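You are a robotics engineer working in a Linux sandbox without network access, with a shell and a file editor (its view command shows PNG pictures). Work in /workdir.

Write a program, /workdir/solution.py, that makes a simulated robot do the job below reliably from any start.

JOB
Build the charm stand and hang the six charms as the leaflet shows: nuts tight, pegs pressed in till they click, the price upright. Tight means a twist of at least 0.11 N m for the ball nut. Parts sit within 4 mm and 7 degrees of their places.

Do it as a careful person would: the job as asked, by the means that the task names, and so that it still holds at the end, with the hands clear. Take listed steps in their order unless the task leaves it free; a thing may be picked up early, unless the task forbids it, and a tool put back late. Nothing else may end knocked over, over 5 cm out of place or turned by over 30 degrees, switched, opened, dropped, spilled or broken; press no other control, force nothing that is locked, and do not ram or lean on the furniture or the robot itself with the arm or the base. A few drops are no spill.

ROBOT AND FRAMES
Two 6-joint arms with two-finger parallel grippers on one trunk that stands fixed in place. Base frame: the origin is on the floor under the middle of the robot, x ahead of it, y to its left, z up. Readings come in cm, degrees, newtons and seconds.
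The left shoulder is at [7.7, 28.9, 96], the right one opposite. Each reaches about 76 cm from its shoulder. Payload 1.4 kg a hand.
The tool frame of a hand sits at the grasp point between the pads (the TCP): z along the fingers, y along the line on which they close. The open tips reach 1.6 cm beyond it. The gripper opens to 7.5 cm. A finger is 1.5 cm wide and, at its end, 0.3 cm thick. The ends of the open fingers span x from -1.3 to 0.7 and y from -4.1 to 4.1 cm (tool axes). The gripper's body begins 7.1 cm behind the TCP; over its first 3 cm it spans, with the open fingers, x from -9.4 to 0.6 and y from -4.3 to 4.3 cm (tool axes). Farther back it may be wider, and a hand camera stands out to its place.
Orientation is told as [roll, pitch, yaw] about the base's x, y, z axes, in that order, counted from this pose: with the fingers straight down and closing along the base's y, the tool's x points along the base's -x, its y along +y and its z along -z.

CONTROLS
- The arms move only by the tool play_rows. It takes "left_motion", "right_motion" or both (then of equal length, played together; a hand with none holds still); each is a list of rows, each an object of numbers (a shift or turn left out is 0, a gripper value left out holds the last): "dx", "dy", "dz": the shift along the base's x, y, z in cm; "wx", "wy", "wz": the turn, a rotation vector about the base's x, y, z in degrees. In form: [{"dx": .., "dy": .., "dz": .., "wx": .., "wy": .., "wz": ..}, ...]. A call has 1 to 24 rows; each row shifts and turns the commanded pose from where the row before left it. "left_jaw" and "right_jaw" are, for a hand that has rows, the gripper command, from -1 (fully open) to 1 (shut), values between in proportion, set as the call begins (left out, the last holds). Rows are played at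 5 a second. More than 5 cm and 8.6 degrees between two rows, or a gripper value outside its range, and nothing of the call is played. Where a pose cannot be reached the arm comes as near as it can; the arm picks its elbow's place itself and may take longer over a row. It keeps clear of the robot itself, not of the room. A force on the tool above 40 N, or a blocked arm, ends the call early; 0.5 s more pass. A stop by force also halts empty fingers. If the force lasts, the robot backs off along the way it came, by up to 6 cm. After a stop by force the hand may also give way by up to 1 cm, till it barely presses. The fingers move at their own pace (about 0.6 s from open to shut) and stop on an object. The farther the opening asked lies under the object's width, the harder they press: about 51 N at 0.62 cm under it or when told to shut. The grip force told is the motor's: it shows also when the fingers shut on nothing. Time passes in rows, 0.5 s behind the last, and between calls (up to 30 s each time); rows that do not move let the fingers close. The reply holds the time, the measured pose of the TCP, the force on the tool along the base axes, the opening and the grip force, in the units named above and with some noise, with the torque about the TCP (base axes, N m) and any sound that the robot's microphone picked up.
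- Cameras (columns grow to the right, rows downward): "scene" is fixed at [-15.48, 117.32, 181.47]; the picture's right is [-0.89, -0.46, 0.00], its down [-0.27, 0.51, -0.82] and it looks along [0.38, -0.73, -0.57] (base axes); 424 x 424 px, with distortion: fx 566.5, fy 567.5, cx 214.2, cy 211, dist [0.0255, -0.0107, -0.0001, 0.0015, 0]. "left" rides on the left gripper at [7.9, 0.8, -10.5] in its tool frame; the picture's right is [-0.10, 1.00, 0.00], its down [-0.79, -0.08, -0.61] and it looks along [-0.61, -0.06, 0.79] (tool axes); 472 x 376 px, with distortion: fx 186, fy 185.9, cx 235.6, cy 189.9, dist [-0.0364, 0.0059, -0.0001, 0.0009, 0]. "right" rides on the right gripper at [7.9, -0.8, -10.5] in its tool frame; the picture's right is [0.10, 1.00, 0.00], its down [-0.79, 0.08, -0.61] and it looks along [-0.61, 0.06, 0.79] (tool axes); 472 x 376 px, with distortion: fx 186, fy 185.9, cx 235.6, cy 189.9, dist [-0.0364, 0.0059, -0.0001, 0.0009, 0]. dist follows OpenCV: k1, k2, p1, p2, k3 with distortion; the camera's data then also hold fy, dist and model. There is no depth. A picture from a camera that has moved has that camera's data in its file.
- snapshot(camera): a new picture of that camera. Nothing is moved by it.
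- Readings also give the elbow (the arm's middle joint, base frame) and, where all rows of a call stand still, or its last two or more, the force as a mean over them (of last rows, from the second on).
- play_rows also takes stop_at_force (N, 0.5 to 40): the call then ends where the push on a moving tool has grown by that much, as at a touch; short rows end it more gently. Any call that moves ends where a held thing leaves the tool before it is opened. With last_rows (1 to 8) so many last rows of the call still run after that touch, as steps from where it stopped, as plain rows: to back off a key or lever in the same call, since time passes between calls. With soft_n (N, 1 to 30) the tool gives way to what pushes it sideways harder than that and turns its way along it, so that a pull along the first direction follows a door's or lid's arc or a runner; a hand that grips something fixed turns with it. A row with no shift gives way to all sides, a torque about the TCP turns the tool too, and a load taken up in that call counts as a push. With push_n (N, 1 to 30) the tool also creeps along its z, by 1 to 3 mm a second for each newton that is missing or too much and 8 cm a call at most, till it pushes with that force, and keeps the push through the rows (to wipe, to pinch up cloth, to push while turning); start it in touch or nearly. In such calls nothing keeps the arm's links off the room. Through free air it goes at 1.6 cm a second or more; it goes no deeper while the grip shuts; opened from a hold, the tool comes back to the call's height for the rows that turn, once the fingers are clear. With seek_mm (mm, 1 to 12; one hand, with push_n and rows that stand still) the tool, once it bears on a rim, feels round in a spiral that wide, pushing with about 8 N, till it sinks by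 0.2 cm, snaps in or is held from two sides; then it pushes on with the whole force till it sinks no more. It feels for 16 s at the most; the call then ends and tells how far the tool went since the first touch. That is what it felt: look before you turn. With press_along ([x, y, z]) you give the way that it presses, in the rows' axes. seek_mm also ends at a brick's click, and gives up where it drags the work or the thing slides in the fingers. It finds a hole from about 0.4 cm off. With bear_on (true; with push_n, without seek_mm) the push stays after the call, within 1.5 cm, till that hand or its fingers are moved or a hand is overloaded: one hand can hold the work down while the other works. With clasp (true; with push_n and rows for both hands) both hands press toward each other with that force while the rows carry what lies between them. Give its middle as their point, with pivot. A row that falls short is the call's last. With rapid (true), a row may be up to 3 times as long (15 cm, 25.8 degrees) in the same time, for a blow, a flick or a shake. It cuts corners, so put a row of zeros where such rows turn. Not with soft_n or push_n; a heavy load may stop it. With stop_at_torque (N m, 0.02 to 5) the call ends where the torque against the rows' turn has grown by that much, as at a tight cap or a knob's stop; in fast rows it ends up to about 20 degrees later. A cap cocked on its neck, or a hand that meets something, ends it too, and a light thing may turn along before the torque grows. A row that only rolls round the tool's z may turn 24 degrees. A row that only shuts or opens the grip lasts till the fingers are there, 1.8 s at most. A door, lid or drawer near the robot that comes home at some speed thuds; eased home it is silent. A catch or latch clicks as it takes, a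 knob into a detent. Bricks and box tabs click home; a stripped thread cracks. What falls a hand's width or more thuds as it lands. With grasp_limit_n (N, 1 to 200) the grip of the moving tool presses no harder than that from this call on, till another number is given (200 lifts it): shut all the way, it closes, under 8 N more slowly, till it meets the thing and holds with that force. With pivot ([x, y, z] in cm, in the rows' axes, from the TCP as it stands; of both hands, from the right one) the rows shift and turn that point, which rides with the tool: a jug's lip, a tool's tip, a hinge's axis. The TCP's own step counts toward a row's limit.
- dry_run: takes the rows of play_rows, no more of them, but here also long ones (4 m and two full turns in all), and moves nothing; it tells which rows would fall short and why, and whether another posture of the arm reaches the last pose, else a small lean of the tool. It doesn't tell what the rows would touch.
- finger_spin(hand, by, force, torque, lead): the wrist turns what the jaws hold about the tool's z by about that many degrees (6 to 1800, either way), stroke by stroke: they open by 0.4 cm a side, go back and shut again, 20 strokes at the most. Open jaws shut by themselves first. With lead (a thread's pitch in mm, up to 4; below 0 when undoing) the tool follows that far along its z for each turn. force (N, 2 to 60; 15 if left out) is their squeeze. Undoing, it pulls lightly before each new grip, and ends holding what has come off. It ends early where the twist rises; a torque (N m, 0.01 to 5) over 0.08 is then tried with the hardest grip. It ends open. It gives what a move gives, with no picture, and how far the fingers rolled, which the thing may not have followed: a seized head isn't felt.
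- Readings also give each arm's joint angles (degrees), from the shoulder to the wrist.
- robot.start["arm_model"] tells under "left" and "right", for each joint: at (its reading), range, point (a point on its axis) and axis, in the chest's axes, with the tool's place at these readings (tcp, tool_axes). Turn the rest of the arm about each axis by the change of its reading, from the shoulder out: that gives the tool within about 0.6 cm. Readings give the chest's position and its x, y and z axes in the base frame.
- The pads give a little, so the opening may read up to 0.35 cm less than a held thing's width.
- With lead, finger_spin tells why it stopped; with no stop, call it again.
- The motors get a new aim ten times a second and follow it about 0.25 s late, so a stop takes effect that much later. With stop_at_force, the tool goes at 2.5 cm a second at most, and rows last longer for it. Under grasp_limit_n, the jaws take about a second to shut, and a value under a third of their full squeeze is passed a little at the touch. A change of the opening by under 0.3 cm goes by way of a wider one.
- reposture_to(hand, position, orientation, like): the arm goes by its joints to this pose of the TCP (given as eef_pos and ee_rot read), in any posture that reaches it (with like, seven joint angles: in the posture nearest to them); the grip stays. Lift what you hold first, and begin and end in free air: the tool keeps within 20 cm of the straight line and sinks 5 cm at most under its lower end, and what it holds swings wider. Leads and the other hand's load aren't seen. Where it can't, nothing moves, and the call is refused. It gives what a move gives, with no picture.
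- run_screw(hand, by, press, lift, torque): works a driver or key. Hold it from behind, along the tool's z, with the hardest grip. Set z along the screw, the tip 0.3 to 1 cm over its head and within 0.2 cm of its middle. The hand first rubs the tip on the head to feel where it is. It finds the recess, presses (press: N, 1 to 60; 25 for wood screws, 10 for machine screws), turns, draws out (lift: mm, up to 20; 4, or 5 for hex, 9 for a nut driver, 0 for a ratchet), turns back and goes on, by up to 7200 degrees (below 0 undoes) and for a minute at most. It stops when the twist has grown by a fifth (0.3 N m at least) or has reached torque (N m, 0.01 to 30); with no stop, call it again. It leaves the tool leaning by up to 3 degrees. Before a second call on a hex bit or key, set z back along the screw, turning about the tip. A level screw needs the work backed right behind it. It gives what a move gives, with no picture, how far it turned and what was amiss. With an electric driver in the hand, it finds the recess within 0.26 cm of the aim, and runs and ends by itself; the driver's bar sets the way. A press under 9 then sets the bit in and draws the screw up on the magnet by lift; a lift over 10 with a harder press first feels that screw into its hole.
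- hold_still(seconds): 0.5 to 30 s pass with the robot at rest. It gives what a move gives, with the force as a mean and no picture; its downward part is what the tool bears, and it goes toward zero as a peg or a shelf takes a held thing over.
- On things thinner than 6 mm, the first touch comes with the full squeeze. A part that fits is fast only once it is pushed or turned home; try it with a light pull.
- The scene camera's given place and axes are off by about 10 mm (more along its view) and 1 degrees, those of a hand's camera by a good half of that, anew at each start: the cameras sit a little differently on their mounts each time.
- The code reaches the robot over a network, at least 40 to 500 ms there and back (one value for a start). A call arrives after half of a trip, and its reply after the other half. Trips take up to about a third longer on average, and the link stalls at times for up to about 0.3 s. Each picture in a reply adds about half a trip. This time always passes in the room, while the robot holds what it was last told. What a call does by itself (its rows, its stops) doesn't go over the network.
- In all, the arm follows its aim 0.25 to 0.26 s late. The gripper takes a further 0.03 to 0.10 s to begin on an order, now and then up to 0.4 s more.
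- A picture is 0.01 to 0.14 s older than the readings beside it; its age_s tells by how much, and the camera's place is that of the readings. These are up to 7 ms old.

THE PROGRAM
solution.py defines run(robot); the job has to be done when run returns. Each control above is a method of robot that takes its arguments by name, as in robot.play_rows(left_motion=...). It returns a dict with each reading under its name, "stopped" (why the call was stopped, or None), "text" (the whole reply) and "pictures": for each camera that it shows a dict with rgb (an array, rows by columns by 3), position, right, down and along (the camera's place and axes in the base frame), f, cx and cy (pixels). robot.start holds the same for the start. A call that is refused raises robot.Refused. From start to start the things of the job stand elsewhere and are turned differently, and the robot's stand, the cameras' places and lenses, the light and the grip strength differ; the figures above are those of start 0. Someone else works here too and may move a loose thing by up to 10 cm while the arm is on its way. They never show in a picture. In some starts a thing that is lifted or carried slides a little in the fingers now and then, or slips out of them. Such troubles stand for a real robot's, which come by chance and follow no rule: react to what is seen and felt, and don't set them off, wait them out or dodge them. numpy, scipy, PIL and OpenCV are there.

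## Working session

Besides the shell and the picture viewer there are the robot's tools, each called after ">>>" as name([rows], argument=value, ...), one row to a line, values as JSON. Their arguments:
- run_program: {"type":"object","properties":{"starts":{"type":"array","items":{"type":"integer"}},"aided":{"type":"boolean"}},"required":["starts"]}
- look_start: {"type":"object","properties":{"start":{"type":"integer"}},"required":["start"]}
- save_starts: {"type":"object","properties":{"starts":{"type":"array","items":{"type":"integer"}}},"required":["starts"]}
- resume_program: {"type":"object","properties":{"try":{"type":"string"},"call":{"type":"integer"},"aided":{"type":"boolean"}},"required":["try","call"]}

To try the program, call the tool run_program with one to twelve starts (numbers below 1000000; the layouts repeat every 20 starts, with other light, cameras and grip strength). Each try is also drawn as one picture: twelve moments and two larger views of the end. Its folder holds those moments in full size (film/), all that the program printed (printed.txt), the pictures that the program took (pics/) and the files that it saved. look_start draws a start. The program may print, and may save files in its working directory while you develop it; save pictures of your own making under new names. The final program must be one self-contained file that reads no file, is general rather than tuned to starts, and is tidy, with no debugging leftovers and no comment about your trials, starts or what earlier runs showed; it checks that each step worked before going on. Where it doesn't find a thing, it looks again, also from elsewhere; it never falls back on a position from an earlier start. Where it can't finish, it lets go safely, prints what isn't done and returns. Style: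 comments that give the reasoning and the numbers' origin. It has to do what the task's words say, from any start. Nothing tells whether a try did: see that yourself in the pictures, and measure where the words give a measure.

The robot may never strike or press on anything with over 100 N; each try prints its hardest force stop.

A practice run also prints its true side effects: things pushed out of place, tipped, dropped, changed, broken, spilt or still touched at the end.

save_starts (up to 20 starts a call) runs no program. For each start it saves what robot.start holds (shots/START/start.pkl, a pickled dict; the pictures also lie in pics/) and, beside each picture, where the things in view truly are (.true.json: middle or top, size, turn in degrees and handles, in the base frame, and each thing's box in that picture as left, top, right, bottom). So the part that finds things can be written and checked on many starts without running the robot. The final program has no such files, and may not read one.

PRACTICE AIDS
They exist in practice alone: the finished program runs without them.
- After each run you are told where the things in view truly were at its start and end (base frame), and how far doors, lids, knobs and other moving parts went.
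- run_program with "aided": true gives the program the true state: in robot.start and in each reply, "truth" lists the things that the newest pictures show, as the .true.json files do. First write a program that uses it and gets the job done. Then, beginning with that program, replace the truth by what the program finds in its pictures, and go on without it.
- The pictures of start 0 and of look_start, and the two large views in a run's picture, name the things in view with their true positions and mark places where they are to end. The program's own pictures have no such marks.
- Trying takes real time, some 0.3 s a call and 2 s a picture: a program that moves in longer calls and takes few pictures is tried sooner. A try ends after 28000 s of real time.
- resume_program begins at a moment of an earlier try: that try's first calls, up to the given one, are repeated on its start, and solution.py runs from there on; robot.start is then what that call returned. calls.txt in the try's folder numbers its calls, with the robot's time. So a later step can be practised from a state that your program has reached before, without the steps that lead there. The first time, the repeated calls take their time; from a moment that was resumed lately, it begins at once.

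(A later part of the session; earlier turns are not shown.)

View /workdir/v/a.png

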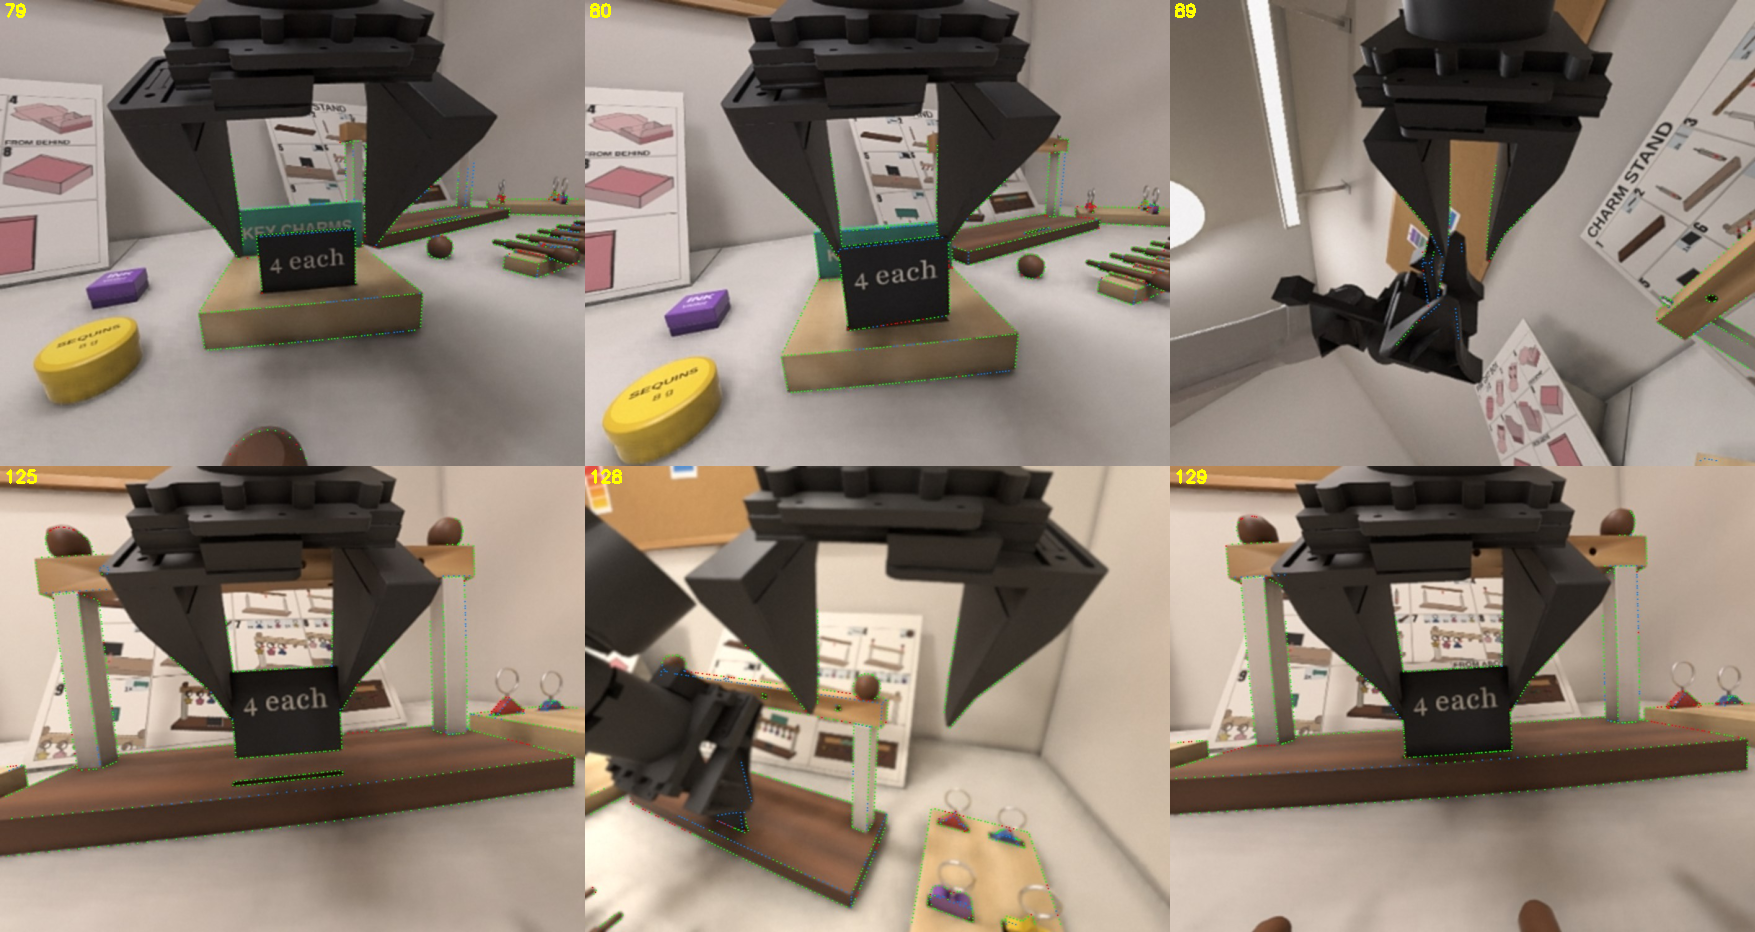

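```bash
cd /workdir; ls; wc -l src/*.py; cat src/10_geometry.py; cat src/00* 2>/dev/null
```

```text
dev
pics
runs
shots
solution.py
src
start0
v
   160 src/10_geometry.py
   142 src/20_shapes.py
   141 src/30_parts.py
   508 src/40_vision.py
    81 src/45_finding.py
   229 src/50_arms.py
   160 src/55_routes.py
   192 src/60_grips.py
   167 src/65_looking.py
   159 src/70_handling.py
   250 src/75_fitting.py
   107 src/80_nuts.py
   118 src/85_pegs.py
   152 src/90_job.py
  2566 total
import contextlib
import itertools
import math
import re
from collections import namedtuple

import cv2
import numpy as np
from scipy.optimize import linear_sum_assignment
from scipy.sparse.csgraph import dijkstra
from scipy.spatial import ConvexHull
from scipy.spatial.transform import Rotation

cv2.setNumThreads(1)

# ---------------------------------------------------------------- geometry
# Lengths are cm and angles degrees. A pose is a 4 x 4 matrix.

X, Y, Z = np.eye(3)
DOWN = np.diag([-1.0, 1.0, -1.0])  # the tool's axes at roll = pitch = yaw = 0
HANDS = ("left", "right")
SIDE = {"left": 1, "right": -1}
OTHER = {"left": "right", "right": "left"}
TABLE = 74.0  # height of the table top, triangulated with the hand cameras


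def norm(v):
    return float(np.linalg.norm(v))


def unit(v):
    v = np.asarray(v, float)
    return v / np.maximum(np.linalg.norm(v, axis=-1, keepdims=True), 1e-12)


def rot(v):
    """The turn that a rotation vector stands for."""
    return cv2.Rodrigues(np.radians(np.asarray(v, float)))[0]


def rotvec(R):
    return Rotation.from_matrix(R[:3, :3]).as_rotvec(degrees=True)


def pose(p=(0, 0, 0), R=None):
    T = np.eye(4)
    T[:3, 3] = p
    if R is not None:
        T[:3, :3] = R
    return T


def inv(T):
    return pose(-T[:3, :3].T @ T[:3, 3], T[:3, :3].T)


def apply(T, P):
    return np.asarray(P, float) @ T[:3, :3].T + T[:3, 3]


def shifted(T, d):
    return pose(T[:3, 3] + d, T[:3, :3])


def turned(T, w, about):
    """T turned by the rotation vector w round a point."""
    R = rot(w)
    return pose(R @ (T[:3, 3] - about) + about, R @ T[:3, :3])


def between(A, B, s):
    """The pose at the share s of the straight way from A to B."""
    w = rotvec(B[:3, :3] @ A[:3, :3].T)
    return pose(A[:3, 3] + s * (B[:3, 3] - A[:3, 3]), rot(s * w) @ A[:3, :3])


def gap(A, B):
    """Distance and angle between two poses."""
    return norm(A[:3, 3] - B[:3, 3]), norm(rotvec(A[:3, :3] @ B[:3, :3].T))


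def heading(T):
    return math.degrees(math.atan2(T[1, 0] - T[0, 1], T[0, 0] + T[1, 1]))


def wrap(angle, period=360.0):
    return (angle + period / 2) % period - period / 2


def flat(x, y, yaw, z=TABLE):
    return pose([x, y, z], rot([0, 0, yaw]))


def tool(p, yaw=0.0, lean=0.0, roll=0.0):
    """A tool pose whose fingers lean from straight down towards the heading yaw."""
    return pose(p, rot([0, 0, yaw]) @ rot([0, -lean, 0]) @ DOWN @ rot([0, 0, roll]))


# ---------------------------------------------------------------- kinematics
# Link lengths and ranges are those of robot.start["arm_model"]. Its third joint
# is a dummy and is left out, so a posture has six angles.

UPPER, FORE, BEND = 26.4, 25.224, 13.76  # the elbow is straight at a reading of BEND
WRIST, HAND, CRANK = 7.4, 16.63, 4.4     # the TCP lies CRANK beside the roll axis
# The ranges that are used: the shoulder leans back only so far that the elbow stays over
# the robot's own stand, and the elbow stays short of straight.
JOINT_MIN = np.array([-85.0, -35, BEND + 8, -86, 6, -116])
JOINT_MAX = np.array([100.0, 116, 165, 86, 174, 116])


def arm_base(hand):
    return np.array([6.0, 30.0 * SIDE[hand], 96.0])


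def posture(hand, T):
    """Joint angles for a tool pose, or for each of an array of them. Beyond reach the elbow is straight."""
    s = SIDE[hand]
    x, y, z, p = (np.moveaxis(T[..., :3, i], -1, 0) for i in range(4))
    w = ((p - HAND * z - CRANK * x).T - arm_base(hand)).T
    az = np.arctan2(w[1], w[0])
    ca, sa = np.cos(az), np.sin(az)
    lean = np.arctan2(z[0] * ca + z[1] * sa, -z[2])
    side = np.arcsin(np.clip(z[1] * ca - z[0] * sa, -1, 1))
    r = np.hypot(w[0], w[1]) - 2.0 - WRIST * np.sin(lean)
    h = w[2] + WRIST * np.cos(lean)
    elbow = np.arccos(np.clip((r * r + h * h - UPPER ** 2 - FORE ** 2) / (2 * UPPER * FORE), -1, 1))
    shoulder = np.arctan2(r, h) - np.arctan2(FORE * np.sin(elbow), UPPER + FORE * np.cos(elbow))
    axis5 = np.array([np.cos(lean) * ca, np.cos(lean) * sa, np.sin(lean)])
    roll = np.arctan2((y * axis5).sum(0), -(x * axis5).sum(0))
    q = np.degrees(np.stack([-s * az, shoulder, elbow, -lean - shoulder - elbow, s * side, -s * roll], -1))
    return q + [0, 0, BEND, 180 - BEND, 90, 0]


def leeway(q):
    """How far a posture, or each of many, is from the nearest end of a joint's range."""
    return np.minimum(q - JOINT_MIN, JOINT_MAX - q).min(-1)


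def chain(hand, q):
    """The tool's pose at a posture, and a point and the direction of each joint's axis."""
    s = SIDE[hand]
    lean = 180 - q[1] - q[2] - q[3]
    a, b = math.radians(q[1]), math.radians(q[1] + q[2] - BEND)
    swing = rot([0, 0, -s * q[0]])
    out, across = swing[:, 0], swing[:, 1]
    leaned = swing @ rot([0, -lean, 0])
    R = leaned @ rot([s * (q[4] - 90), 0, 0]) @ DOWN @ rot([0, 0, -s * q[5]])
    shoulder = arm_base(hand) + 2.0 * out
    elbow = shoulder + UPPER * (math.sin(a) * out + math.cos(a) * Z)
    wrist = elbow + FORE * (math.sin(b) * out + math.cos(b) * Z)
    cross = wrist - WRIST * leaned[:, 2]
    T = pose(cross + HAND * R[:, 2] + CRANK * R[:, 0], R)
    points = np.array([arm_base(hand), shoulder, elbow, wrist, cross, cross])
    return T, points, np.array([-s * Z, across, across, across, s * leaned[:, 0], -s * R[:, 2]])


def jacobian(hand, q):
    """Shift (cm) and turn (degrees) of the tool, in base axes, per degree of each joint."""
    T, points, axes = chain(hand, q)
    return np.vstack([np.radians(np.cross(axes, T[:3, 3] - points)).T, axes.T])
```

```bash
cd /workdir; cat src/40_vision.py
```

```text
# ---------------------------------------------------------------- pictures


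def sample(image, uv):
    count = uv.size // 2
    grid = np.zeros((count // 512 + 1, 512, 2), np.float32)  # remap takes no long rows
    grid.reshape(-1, 2)[:count] = uv.reshape(-1, 2)
    values = cv2.remap(image, grid, None, cv2.INTER_LINEAR, borderMode=cv2.BORDER_REPLICATE)
    return values.reshape(-1, *image.shape[2:])[:count].reshape(uv.shape[:-1] + image.shape[2:])


def likeness(tint, colour):
    """From 0 to 1: how well tints (two log ratios and lightness) fit rows of the palette."""
    u, v, along, across, darkest, lightest = np.moveaxis(colour, -1, 0)
    size = np.hypot(u, v)
    a = ((tint[..., 0] * u + tint[..., 1] * v) / size - size) / along
    b = (tint[..., 0] * v - tint[..., 1] * u) / (size * across)
    c = np.maximum(np.maximum(darkest - tint[..., 2], tint[..., 2] - lightest), 0) / 0.12
    a *= a
    return np.exp(-0.5 * (a * a + b * b + c * c))


class Picture:
    """A hand camera's picture with its lens."""

    def __init__(self, data, hand):
        self.hand = hand
        self.rgb = np.asarray(data["rgb"], np.float32) / 255
        self.size = np.array(self.rgb.shape[1::-1])
        self.f = np.array([data["f"], data.get("fy", data["f"])])
        self.centre = np.array([data["cx"], data["cy"]])
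        self.dist = np.array(data.get("dist", np.zeros(5)), float)
        log = np.log(cv2.GaussianBlur(self.rgb, (0, 0), 0.8) + 0.02)
        self.tint = np.dstack([log[..., 0] - log[..., 1], log[..., 1] - log[..., 2], log[..., 1]])
        self.maps = {}

    def project(self, Q):
        depth = np.maximum(Q[..., 2], 0.1)
        x, y = Q[..., 0] / depth, Q[..., 1] / depth
        r = np.minimum(x * x + y * y, 4)
        k1, k2, p1, p2 = self.dist[:4]
        k = 1 + r * (k1 + k2 * r)
        uv = np.stack([x * k + 2 * p1 * x * y + p2 * (r + 2 * x * x), y * k + p1 * (r + 2 * y * y) + 2 * p2 * x * y], -1)
        return uv * self.f + self.centre

    def within(self, Q, uv, margin=4):
        return (Q[..., 2] > 2) & (uv > margin).all(-1) & (uv < self.size - 1 - margin).all(-1)

    def map(self, material):
        if material not in self.maps:
            self.maps[material] = likeness(self.tint, PALETTE[material]).astype(np.float32)
        return self.maps[material]

    def lookup(self, Q, material):
        """The likeness to a material at points in the camera's frame; 0 outside the picture."""
        uv = self.project(Q)
        return sample(self.map(material), uv) * self.within(Q, uv, 0)

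    def rate(self, probes, poses):
        """For each pose in the camera's frame: the material inside an outline, less that outside it."""
        points = np.einsum("kij,nj->kni", poses[:, :3, :3], probes[:, :6].reshape(-1, 3)) + poses[:, None, :3, 3]
        points = points.reshape(len(poses), -1, 2, 3).astype(np.float32)
        total = np.zeros(len(poses))
        for material in np.unique(probes[:, 6]).astype(int):
            found = self.lookup(points[:, probes[:, 6] == material], material)
            total += (found[..., 0] * (1 - found[..., 1])).sum(1)
        return total / len(probes)

    def steps(self, marks, uv, normal, reach):
        """Looks across each edge, reach pixels either way, for the step of colour that it should make.

        Returns each pixel's exact offset and score, and whether the edge can be seen where it should be."""
        t = np.arange(-reach - 2, reach + 3.0)
        path = uv[:, None] + t[:, None] * normal[:, None]
        side = 0.8 * normal[:, None, ::-1] * [1, -1]
        rgb = (sample(self.rgb, path) + sample(self.rgb, path + side) + sample(self.rgb, path - side)) / 3
        tint = sample(self.tint, path)
        material, kind = marks[:, 10].astype(int), marks[:, 11, None]
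        like = likeness(tint, PALETTE[material][:, None])
        inside, outside = like[:, :-4], like[:, 4:]
        step = rgb[:, 2:] - rgb[:, :-2]
        size = np.linalg.norm(step, axis=2)
        before, at, after = size[:, :-2], size[:, 1:-1], size[:, 2:]
        peak = (at > before) & (at >= after)
        offset = t[2:-2] + np.where(peak, (before - after) / np.minimum(2 * (before - 2 * at + after), -1e-6), 0)
        pale = (material >= M["white"])[:, None]  # as pale as the room, so anything may lie beyond
        fitting = np.select([kind == HOLE, kind == CREASE, pale],
                            [(0.2 + 0.8 * outside) * (step[:, 1:-1].sum(2) > 0), 0.5 * inside * outside, 0.1 + 0.9 * inside],
                            (0.05 + 0.95 * inside) * (1 - 0.9 * outside))
        middle = [reach, reach + 4]
        dark = likeness(tint[:, middle], PALETTE[M["black"]]).min(1) > 0.5
        blends = (like[:, middle].min(1) > 0.4) & (kind[:, 0] == OUTLINE) & (~pale[:, 0] | (at[:, reach] < 0.03))
        return offset, peak * fitting * at ** 2 / (at ** 2 + 0.05 ** 2), ~dark & ~blends

    def match(self, marks, uv, normal, spread):
        """Each edge's likeliest offset within about spread pixels, its weight, and whether it can be seen."""
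        offset, score, visible = self.steps(marks, uv, normal, int(2.5 * spread.max()) + 1)
        score = score * np.exp(-0.5 * (offset / spread[:, None]) ** 2)
        best = np.arange(len(score)), score.argmax(1)
        return offset[best], score[best] ** 2 / (score.sum(1) + 0.05), visible


# ---------------------------------------------------------------- the estimate
# The readings are off by degrees, but mostly through a constant offset in each joint. One
# Kalman filter holds those offsets, the cameras' seats and the pose of each thing, and is
# corrected by the things' edges in every picture. So a held part and its hole are always
# placed by the same measure.

SLACK = np.array([0.1, 0.1, 0.1, 0.2, 0.2, 0.2])  # what constant offsets leave unexplained at the tool
ON_TABLE = np.array([1.0, 1.0, 0, 0, 0, 2.5])            # the ways in which a thing slides, per cm
IN_FINGERS = np.array([0.15, 0.02, 0.15, 0.4, 2.0, 0.4])  # and how a part settles in a grip, in the tool's axes
# Pegs slide in the grooves of their rack, and the rail sways on the loose posts.
SHIFTY = {("peg", "peg rack"): [0.6, 0, 0, 0, 0, 0], ("rail", "plinth"): [0.4, 0.25, 0.1, 0.1, 1.5, 0.8]}
JOINT_OFFSETS = np.array([1.0, 2.0, 2.0, 3.5, 2.5, 4.0])


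def twist(d):
    return pose(d[:3], rot(d[3:]))


def twists(d):
    poses = np.tile(np.eye(4), (len(d), 1, 1))
    poses[:, :3, :3] = Rotation.from_rotvec(d[:, 3:], degrees=True).as_matrix()
    poses[:, :3, 3] = d[:, :3]
    return poses


def carry(T):
    """Turns a small shift and turn of a frame into those of the frame in which T is its pose."""
    R, (x, y, z) = T[:3, :3], np.radians(T[:3, 3])
    A = np.zeros((6, 6))
    A[:3, :3] = A[3:, 3:] = R
    A[:3, 3:] = np.array([[0, -z, y], [z, 0, -x], [-y, x, 0]]) @ R
    return A


class Frame:
    """A thing, hand or camera, with its pose in its parent's frame."""

    def __init__(self, name, shape=None, parent=None, local=None):
        self.name, self.shape, self.parent = name, shape, parent
        self.local = np.eye(4) if local is None else local
        self.rows = None       # its six places in the filter
        # For edges across x and across y: how many of their points the last picture could show,
        # and how many of those were where they should be.
        self.tally = np.zeros((2, 2), int)

    @property
    def seen(self):
        return self.tally[0].sum()

    @property
    def agreement(self):
        return self.tally[1].sum() / max(self.seen, 1)

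    @property
    def pose(self):
        return self.local if self.parent is None else self.parent.pose @ self.local

    def under(self, other):
        return self is other or (self.parent is not None and self.parent.under(other))

    def response(self, n):
        """How it moves, in its own axes, with each of the filter's n numbers."""
        J = np.zeros((6, n)) if self.parent is None else carry(inv(self.local)) @ self.parent.response(n)
        if self.rows is not None:
            J[:, self.rows] += np.eye(6)
        return J

    def nudge(self, d):
        self.local = self.local @ twist(d)


class Joints(Frame):
    """The end of an arm: its joint readings plus their offsets."""

    def __init__(self, hand):
        super().__init__(hand + " joints")
        self.hand, self.q, self.offset = hand, np.zeros(6), np.zeros(6)

    def read(self, q):
        self.q = q
        self.local = chain(self.hand, q + self.offset)[0]

    def response(self, n):
        J = np.zeros((6, n))
        J[:, self.rows] = np.kron(np.eye(2), self.local[:3, :3].T) @ jacobian(self.hand, self.q + self.offset)
        return J

    def nudge(self, d):
        self.offset = self.offset + d
        self.read(self.q)


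class Scene:
    """All that is known about where things are."""

    def __init__(self, mounts):
        self.shapes = kit_shapes()
        self.frames, self.things, self.lost = [], {}, {}
        self.cov = np.zeros((0, 0))
        self.white = {}
        self.random = np.random.default_rng(0)
        self.joints, self.tools, self.eyes, self.fingers = {}, {}, {}, {}
        palm = palm_shape()
        for hand in HANDS:
            self.joints[hand] = self.track(Joints(hand), JOINT_OFFSETS)
            self.tools[hand] = self.track(Frame(hand, palm, self.joints[hand]), SLACK)
            self.eyes[hand] = self.track(Frame(hand + " camera", None, self.tools[hand], mounts[hand]),
                                         [0.5, 0.5, 0.8, 0.6, 0.6, 0.6])
            self.fingers[hand] = [Frame(hand + " finger", finger_shape(s), self.tools[hand]) for s in (1, -1)]

    def __getitem__(self, name):
        return self.things[name]

    def track(self, frame, spread):
        frame.rows = slice(len(self.cov), len(self.cov) + 6)
        self.cov = np.pad(self.cov, (0, 6))
        self.frames.append(frame)
        self.doubt(frame, spread)
        return frame

    def doubt(self, frame, spread):
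        self.cov[frame.rows, frame.rows] += np.diag(np.square(spread))

    def put(self, name, parent, local, spread):
        """Enters a thing, or gives it a new parent and pose."""
        if name not in self.things:
            shape = self.shapes.get(name) or self.shapes[name.split()[0]]
            self.things[name] = self.lost.pop(name, None) or self.track(Frame(name, shape), np.zeros(6))
        thing = self.things[name]
        thing.parent, thing.local = parent, local.copy()
        self.cov[thing.rows] = self.cov[:, thing.rows] = 0
        self.doubt(thing, spread)
        return thing

    def forget(self, name):
        for thing in self.family(self[name]):
            self.lost[thing.name] = self.things.pop(thing.name)

    def state(self):
        return self.cov.copy(), [dict(vars(frame)) for frame in self.frames]

    def restore(self, state):
        self.cov = state[0].copy()
        for frame, fields in zip(self.frames, state[1]):
            vars(frame).update(fields)

    def fade(self, frame, home, keep):
        """Keeps only that share of how a frame differs from its home pose."""
        frame.local = between(home, frame.local, keep)
        self.cov[frame.rows] *= keep
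        self.cov[:, frame.rows] *= keep

    def read(self, hand, q, width):
        """Takes new readings. The unexplained part of the error fades as the arm moves on."""
        joints, tool_frame = self.joints[hand], self.tools[hand]
        moved = norm(q - joints.q)
        keep = math.exp(-moved / 60 - 0.05 * min(moved, 1))
        joints.read(q)
        self.fade(tool_frame, np.eye(4), keep)
        self.doubt(tool_frame, SLACK * math.sqrt(1 - keep ** 2))
        self.doubt(joints, np.full(6, 0.004 * math.sqrt(moved)))
        for s, finger in zip((1, -1), self.fingers[hand]):
            finger.local = pose(s * width / 2 * Y)

    def relative(self, frame, other):
        """How frame moves against other, in other's axes, with each of the filter's numbers."""
        n = len(self.cov)
        return carry(inv(other.pose) @ frame.pose) @ frame.response(n) - other.response(n)

    def uncertainty(self, frame, other, point=(0, 0, 0)):
        """Standard deviations, along frame's axes, of its point against other."""
        J = carry(pose(-np.asarray(point, float))) @ self.relative(other, frame)
        return np.sqrt(np.diag(J @ self.cov @ J.T))

    def bodies(self):
        return [*self.things.values(), *self.tools.values(), *self.fingers["left"], *self.fingers["right"]]

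    def balance(self, pic):
        """Takes out the camera's colour cast, which the table in its first picture gives."""
        if pic.hand not in self.white:
            grid = np.stack(np.meshgrid(np.arange(30.0, 70), np.arange(-35.0, 35), [TABLE]), -1).reshape(-1, 3)
            Q = apply(inv(self.eyes[pic.hand].pose), grid)
            uv = pic.project(Q)
            tints = sample(pic.tint, uv[pic.within(Q, uv)][None])[0]
            self.white[pic.hand] = np.median(tints[tints[:, 2] > np.percentile(tints[:, 2], 55)], axis=0)
        pic.tint -= self.white[pic.hand]

    def marks(self, pic, things):
        """Points about 3 pixels apart on the visible edges: rows as from Shape.edges, and whose they are."""
        camera = self.eyes[pic.hand].pose
        to_camera = inv(camera)
        rows, points = [np.zeros((0, 13))], [np.zeros((0, 3))]
        for i, thing in enumerate(things):
            T = to_camera @ thing.pose
            E = thing.shape.edges(inv(T)[:3, 3])
            Q = apply(T, E[:, :3])
            uv = pic.project(Q)
            length = np.linalg.norm(pic.project(Q + 0.01 * E[:, 3:6] @ T[:3, :3].T) - uv, axis=1) * 100 * E[:, 9]
            keep = pic.within(Q, uv) & (np.diff(np.floor(np.cumsum(np.minimum(length, 3)) / 3), prepend=0) > 0)
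            keep &= Q[:, 2] > 6  # nearer than that, a millimetre is more than the search reaches
            rows.append(np.column_stack([E[keep], np.full(keep.sum(), i)]))
            points.append(Q[keep])
        rows, points = np.vstack(rows), np.vstack(points)
        rays, free = unit(points), np.ones(len(rows), bool)
        for body in self.bodies():
            T = to_camera @ body.pose
            back = inv(T)
            own = np.array([thing is body for thing in things])[rows[:, 12].astype(int)]
            gripper = body.name not in self.things
            for planes, middle, radius, opaque in body.shape.solids:
                middle = apply(T, middle)
                near = free & (np.linalg.norm(np.cross(rays, middle), axis=1) < radius + 0.3) & ~(own & gripper)
                if opaque and near.any():
                    # The gripper is taken a little larger, so that its edges aren't mistaken for a part's.
                    free[near] = ~blocked(back[:3, 3], apply(back, points[near]), planes, 0.15 if gripper else -0.02)
        return rows[free]

    def linearise(self, pic, things, marks):
        """Where the marks fall in the picture, their normals, their depth and their response.

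        That is given both to a move in the camera's axes and to each of the filter's numbers."""
        eye = self.eyes[pic.hand]
        to_camera = inv(eye.pose)
        owner = marks[:, 12].astype(int)
        T = np.array([to_camera @ thing.pose for thing in things])[owner]
        Q, tangent, out = np.einsum("nij,nkj->kni", T[:, :3, :3], marks[:, :9].reshape(-1, 3, 3))
        Q = Q + T[:, :3, 3]
        uv = pic.project(Q)
        lens = np.stack([(pic.project(Q + 0.01 * axis) - uv) * 100 for axis in np.eye(3)], -1)
        normal = unit(np.einsum("nij,nj->ni", lens, tangent)[:, ::-1] * [1, -1])
        G = np.einsum("ni,nij->nj", normal, lens)
        sign = np.where((G * out).sum(1) < 0, -1, 1)[:, None]
        G = sign * np.hstack([G, np.radians(np.cross(Q, G))])
        J = np.zeros((len(marks), len(self.cov)))
        for i in np.unique(owner):
            J[owner == i] = G[owner == i] @ self.relative(things[i], eye)
        return uv, normal * sign, Q[:, 2], G, J

    def correct(self, J, offset, weight, moved):
        """One step of the iterated filter; moved is how far the earlier steps went."""
        used = np.nonzero(J.any(0))[0]
        J, cov = J[:, used], self.cov[:, used]
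        information = J.T @ (J * weight[:, None])
        gain = np.linalg.solve(np.eye(len(used)) + cov[used] @ information, cov.T).T
        total = gain @ (J.T @ (weight * offset) + information @ moved[used])
        for frame in self.frames:
            frame.nudge((total - moved)[frame.rows])
        gained = gain @ information @ cov.T
        return total, (gained + gained.T) / 2

    def anneal(self, score, G, cov):
        """The offsets, by a move with that covariance, which put most marks on steps; and their log odds."""
        count, reach = len(G), score.shape[1] // 2
        A = G @ np.linalg.cholesky(cov + 1e-9 * np.eye(6))
        moves = self.random.normal(size=(700, 6)) * np.linspace(0, 1.6, 700)[:, None]
        for blur in (4.0, 2.6, 1.7, 1.1, 1.0):
            table = np.minimum(cv2.filter2D(score, -1, np.exp(-0.5 * (np.arange(-9.0, 10) / blur) ** 2)[None]), 1)
            columns = np.clip(np.rint(moves @ A.T).astype(int) + reach, 0, 2 * reach)
            odds = table[np.arange(count), columns].sum(1) * 0.6 / (1 + count / 120) - 0.5 * (moves ** 2).sum(1)
            best = moves[np.argsort(-odds)[:15]]
            # Steps that move the marks by about the blur, and so go far along what few marks fix.
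            stride = np.linalg.cholesky(np.linalg.inv(np.eye(6) + A.T @ A * 6 / (count * blur ** 2)))
            moves = np.vstack([best, np.repeat(best, 20, 0) + self.random.normal(size=(300, 6)) @ stride.T])
        return A @ best[0], odds.max()

    def surprise(self, thing):
        """The covariance of what may happen to a thing unannounced: a push, or a slide in the fingers."""
        if thing.parent in self.tools.values():
            A = carry(inv(thing.local)) * IN_FINGERS * 5
        elif thing.parent is None:
            A = np.diag(ON_TABLE * 0.7)
        else:
            A = np.diag(SHIFTY.get((kind_of(thing.name), thing.parent.name), np.zeros(6)))
        return A @ A.T

    def catch(self, pic, things, marks):
        """Brings the estimate near enough for a narrow search, the best seen things first.

        Each move is tried on a whole thing's edges, so that no edge is taken for its neighbour."""
        eye, owner = self.eyes[pic.hand], marks[:, 12].astype(int)
        families = [np.array([other.under(thing) for other in things])[owner] for thing in things]
        moved, told = np.zeros(len(self.cov)), np.zeros_like(self.cov)
        for thing, family in sorted(zip(things, families), key=lambda pair: -pair[1].sum()):
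            own = marks[family][::max(1, math.ceil(family.sum() / 160))]
            if len(own) < 8 or thing.rows is None:
                continue
            uv, normal, _, G, J = self.linearise(pic, things, own)
            R, extra = self.relative(thing, eye), self.surprise(thing)
            covs = [R @ self.cov @ R.T, R @ self.cov @ R.T + R[:, thing.rows] @ extra @ R[:, thing.rows].T]
            reach = 2.2 * math.sqrt(((G @ covs[1]) * G).sum(1).max())
            if reach < 3:
                continue
            score = pic.steps(own, uv, normal, int(min(reach + 4, 45)))[1]
            offset, odds = self.anneal(score, G, covs[0])
            if extra.any():
                other, other_odds = self.anneal(score, G, covs[1])
                if other_odds > odds + 4:
                    log("   surprise", thing.name, odds, other_odds, np.abs(other).max())  #D
                    self.cov[thing.rows, thing.rows] += extra
                    offset = other
            hits = pic.match(own, uv + offset[:, None] * normal, normal, np.full(len(own), 1.5))[1]
            step, gained = self.correct(J, offset, hits * (hits.mean() > 0.15) * 8 / (8 + len(own)), 0 * moved)
            moved, told = moved + step, told + gained
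            self.cov -= gained
        self.cov += told
        return moved

    def fit(self, pic, things):
        """Draws the estimate onto the picture, first by a wide search and then by a narrow one."""
        for thing in things:
            thing.tally = np.zeros((2, 2), int)
        moved = self.catch(pic, things, self.marks(pic, things)) if things else None
        marks = self.marks(pic, things) if things else []
        if len(marks) < 8:
            return
        owner = marks[:, 12].astype(int)
        # The errors along one thing's edges go together, so many points count for less each.
        crowd = 1 + np.bincount(owner)[owner] / 30
        for spread in (2.2, 1.6, 1.2, 1.0):
            uv, normal, depth, G, J = self.linearise(pic, things, marks)
            offset, weight, visible = pic.match(marks, uv, normal, np.hypot(spread, 0.04 * pic.f[0] / depth))
            variance = (0.3 ** 2 + (0.02 * pic.f[0] / depth) ** 2 + 0.1 * (spread - 1) ** 2) * crowd
            moved, gained = self.correct(J, offset, weight / variance, moved)
        self.cov -= gained
        telling = visible & (marks[:, 11] == OUTLINE)
        for i, thing in enumerate(things):
            own = telling & (owner == i)
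            axes = (inv(self.eyes[pic.hand].pose) @ self.root(thing).pose)[:3, :2]
            across = np.abs(G[own, :3] @ axes).argmax(1)
            thing.tally = np.array([np.bincount(k, minlength=2) for k in (across, across[weight[own] > 0.2])])

    def probes(self, pic, things, frame, margin, most=70, eye=None):
        """Pairs of points just inside and outside the coloured outlines, in frame's axes.

        With eye, a point in those axes, they are all taken, not only those that pic should show."""
        if eye is None:
            marks = self.marks(pic, things)
        rows = []
        for i, thing in enumerate(things):
            T = inv(frame.pose) @ thing.pose
            E = marks[marks[:, 12] == i] if eye is None else thing.shape.edges(apply(inv(T), eye))
            E = E[(E[:, 11] == OUTLINE) & (E[:, 10] < M["white"])]
            P, out = apply(T, E[:, :3]), E[:, 6:9] @ T[:3, :3].T
            rows.append(np.column_stack([P - min(margin, 0.45) * out, P + margin * out, E[:, 10], E[:, 9]]))
        rows = np.vstack(rows)
        if len(rows) > most:
            share = np.cumsum(np.ones(len(rows)) if eye is None else rows[:, 7])
            rows = rows[np.searchsorted(share, (np.arange(most) + 0.5) * share[-1] / most)]
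        return rows

    def climb(self, pic, probes, start, spread, rounds=4, tries=200):
        """A random search for the best pose near start, in ever smaller steps."""
        for i in range(rounds):
            steps = self.random.normal(size=(tries, 6)) * spread * 0.55 ** i
            steps[0] = 0
            poses = start @ twists(steps)
            rating = pic.rate(probes, poses)
            start = poses[rating.argmax()]
        return start, rating.max()

    def aim(self, pic, things):
        """Turns a camera whose direction is still vague until the known things fall into place."""
        eye = self.eyes[pic.hand]
        probes = self.probes(pic, things, eye, 0.8, 120)
        if len(probes) > 20:
            turn = self.climb(pic, probes, np.eye(4), [0, 0, 0, 4, 4, 3], 4, 700)[0]
            marks = self.marks(pic, things)
            uv, normal, _, _, J = self.linearise(pic, things, marks)
            points = np.array([apply(turn @ inv(eye.pose) @ things[int(m[12])].pose, m[:3]) for m in marks])
            offset = ((pic.project(points) - uv) * normal).sum(1)
            self.cov -= self.correct(J, offset, np.full(len(marks), 0.3 / len(marks)), np.zeros(len(self.cov)))[1]

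    def seat(self, pic):
        """Finds how the camera sits on its hand from where the open fingers show."""
        eye, fingers = self.eyes[pic.hand], self.fingers[pic.hand]
        probes = self.probes(pic, fingers, eye, 0.25, 80)
        eye.local = eye.local @ inv(self.climb(pic, probes, np.eye(4), [0.6, 0.6, 0.9, 0, 0, 0], 5, 400)[0])
        self.fit(pic, fingers)
        return min(finger.agreement for finger in fingers) > 0.6

    def root(self, thing):
        return thing if thing.parent is None else self.root(thing.parent)

    def family(self, thing):
        return [other for other in self.things.values() if other.under(thing)]

    def search(self, pic, things, places, headings):
        """The best pose on the table for things[0] and what it carries, and its rating."""
        camera = self.eyes[pic.hand].pose
        to_camera = inv(camera)
        found = []
        for angle in headings:
            eye = rot([0, 0, -angle]) @ (camera[:3, 3] - places.mean(0))
            probes = self.probes(pic, things, things[0], 1.0, 40, eye)
            poses = np.tile(flat(0, 0, angle), (len(places), 1, 1))
            poses[:, :3, 3] = places
            rating = pic.rate(probes, to_camera @ poses)
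            found += [(rating[i], poses[i]) for i in np.argsort(-rating)[:2]]
        best = None, 0.0
        for _, T in sorted(found, key=lambda f: -f[0])[:6]:
            probes = self.probes(pic, things, things[0], 0.5, 90, apply(inv(T), camera[:3, 3]))
            T, rating = self.climb(pic, probes, to_camera @ T, [0.7, 0.7, 0, 0, 0, 3 * (len(headings) > 1)], 3, 80)
            best = max(best, (camera @ T, rating), key=lambda f: f[1])
        return best
```

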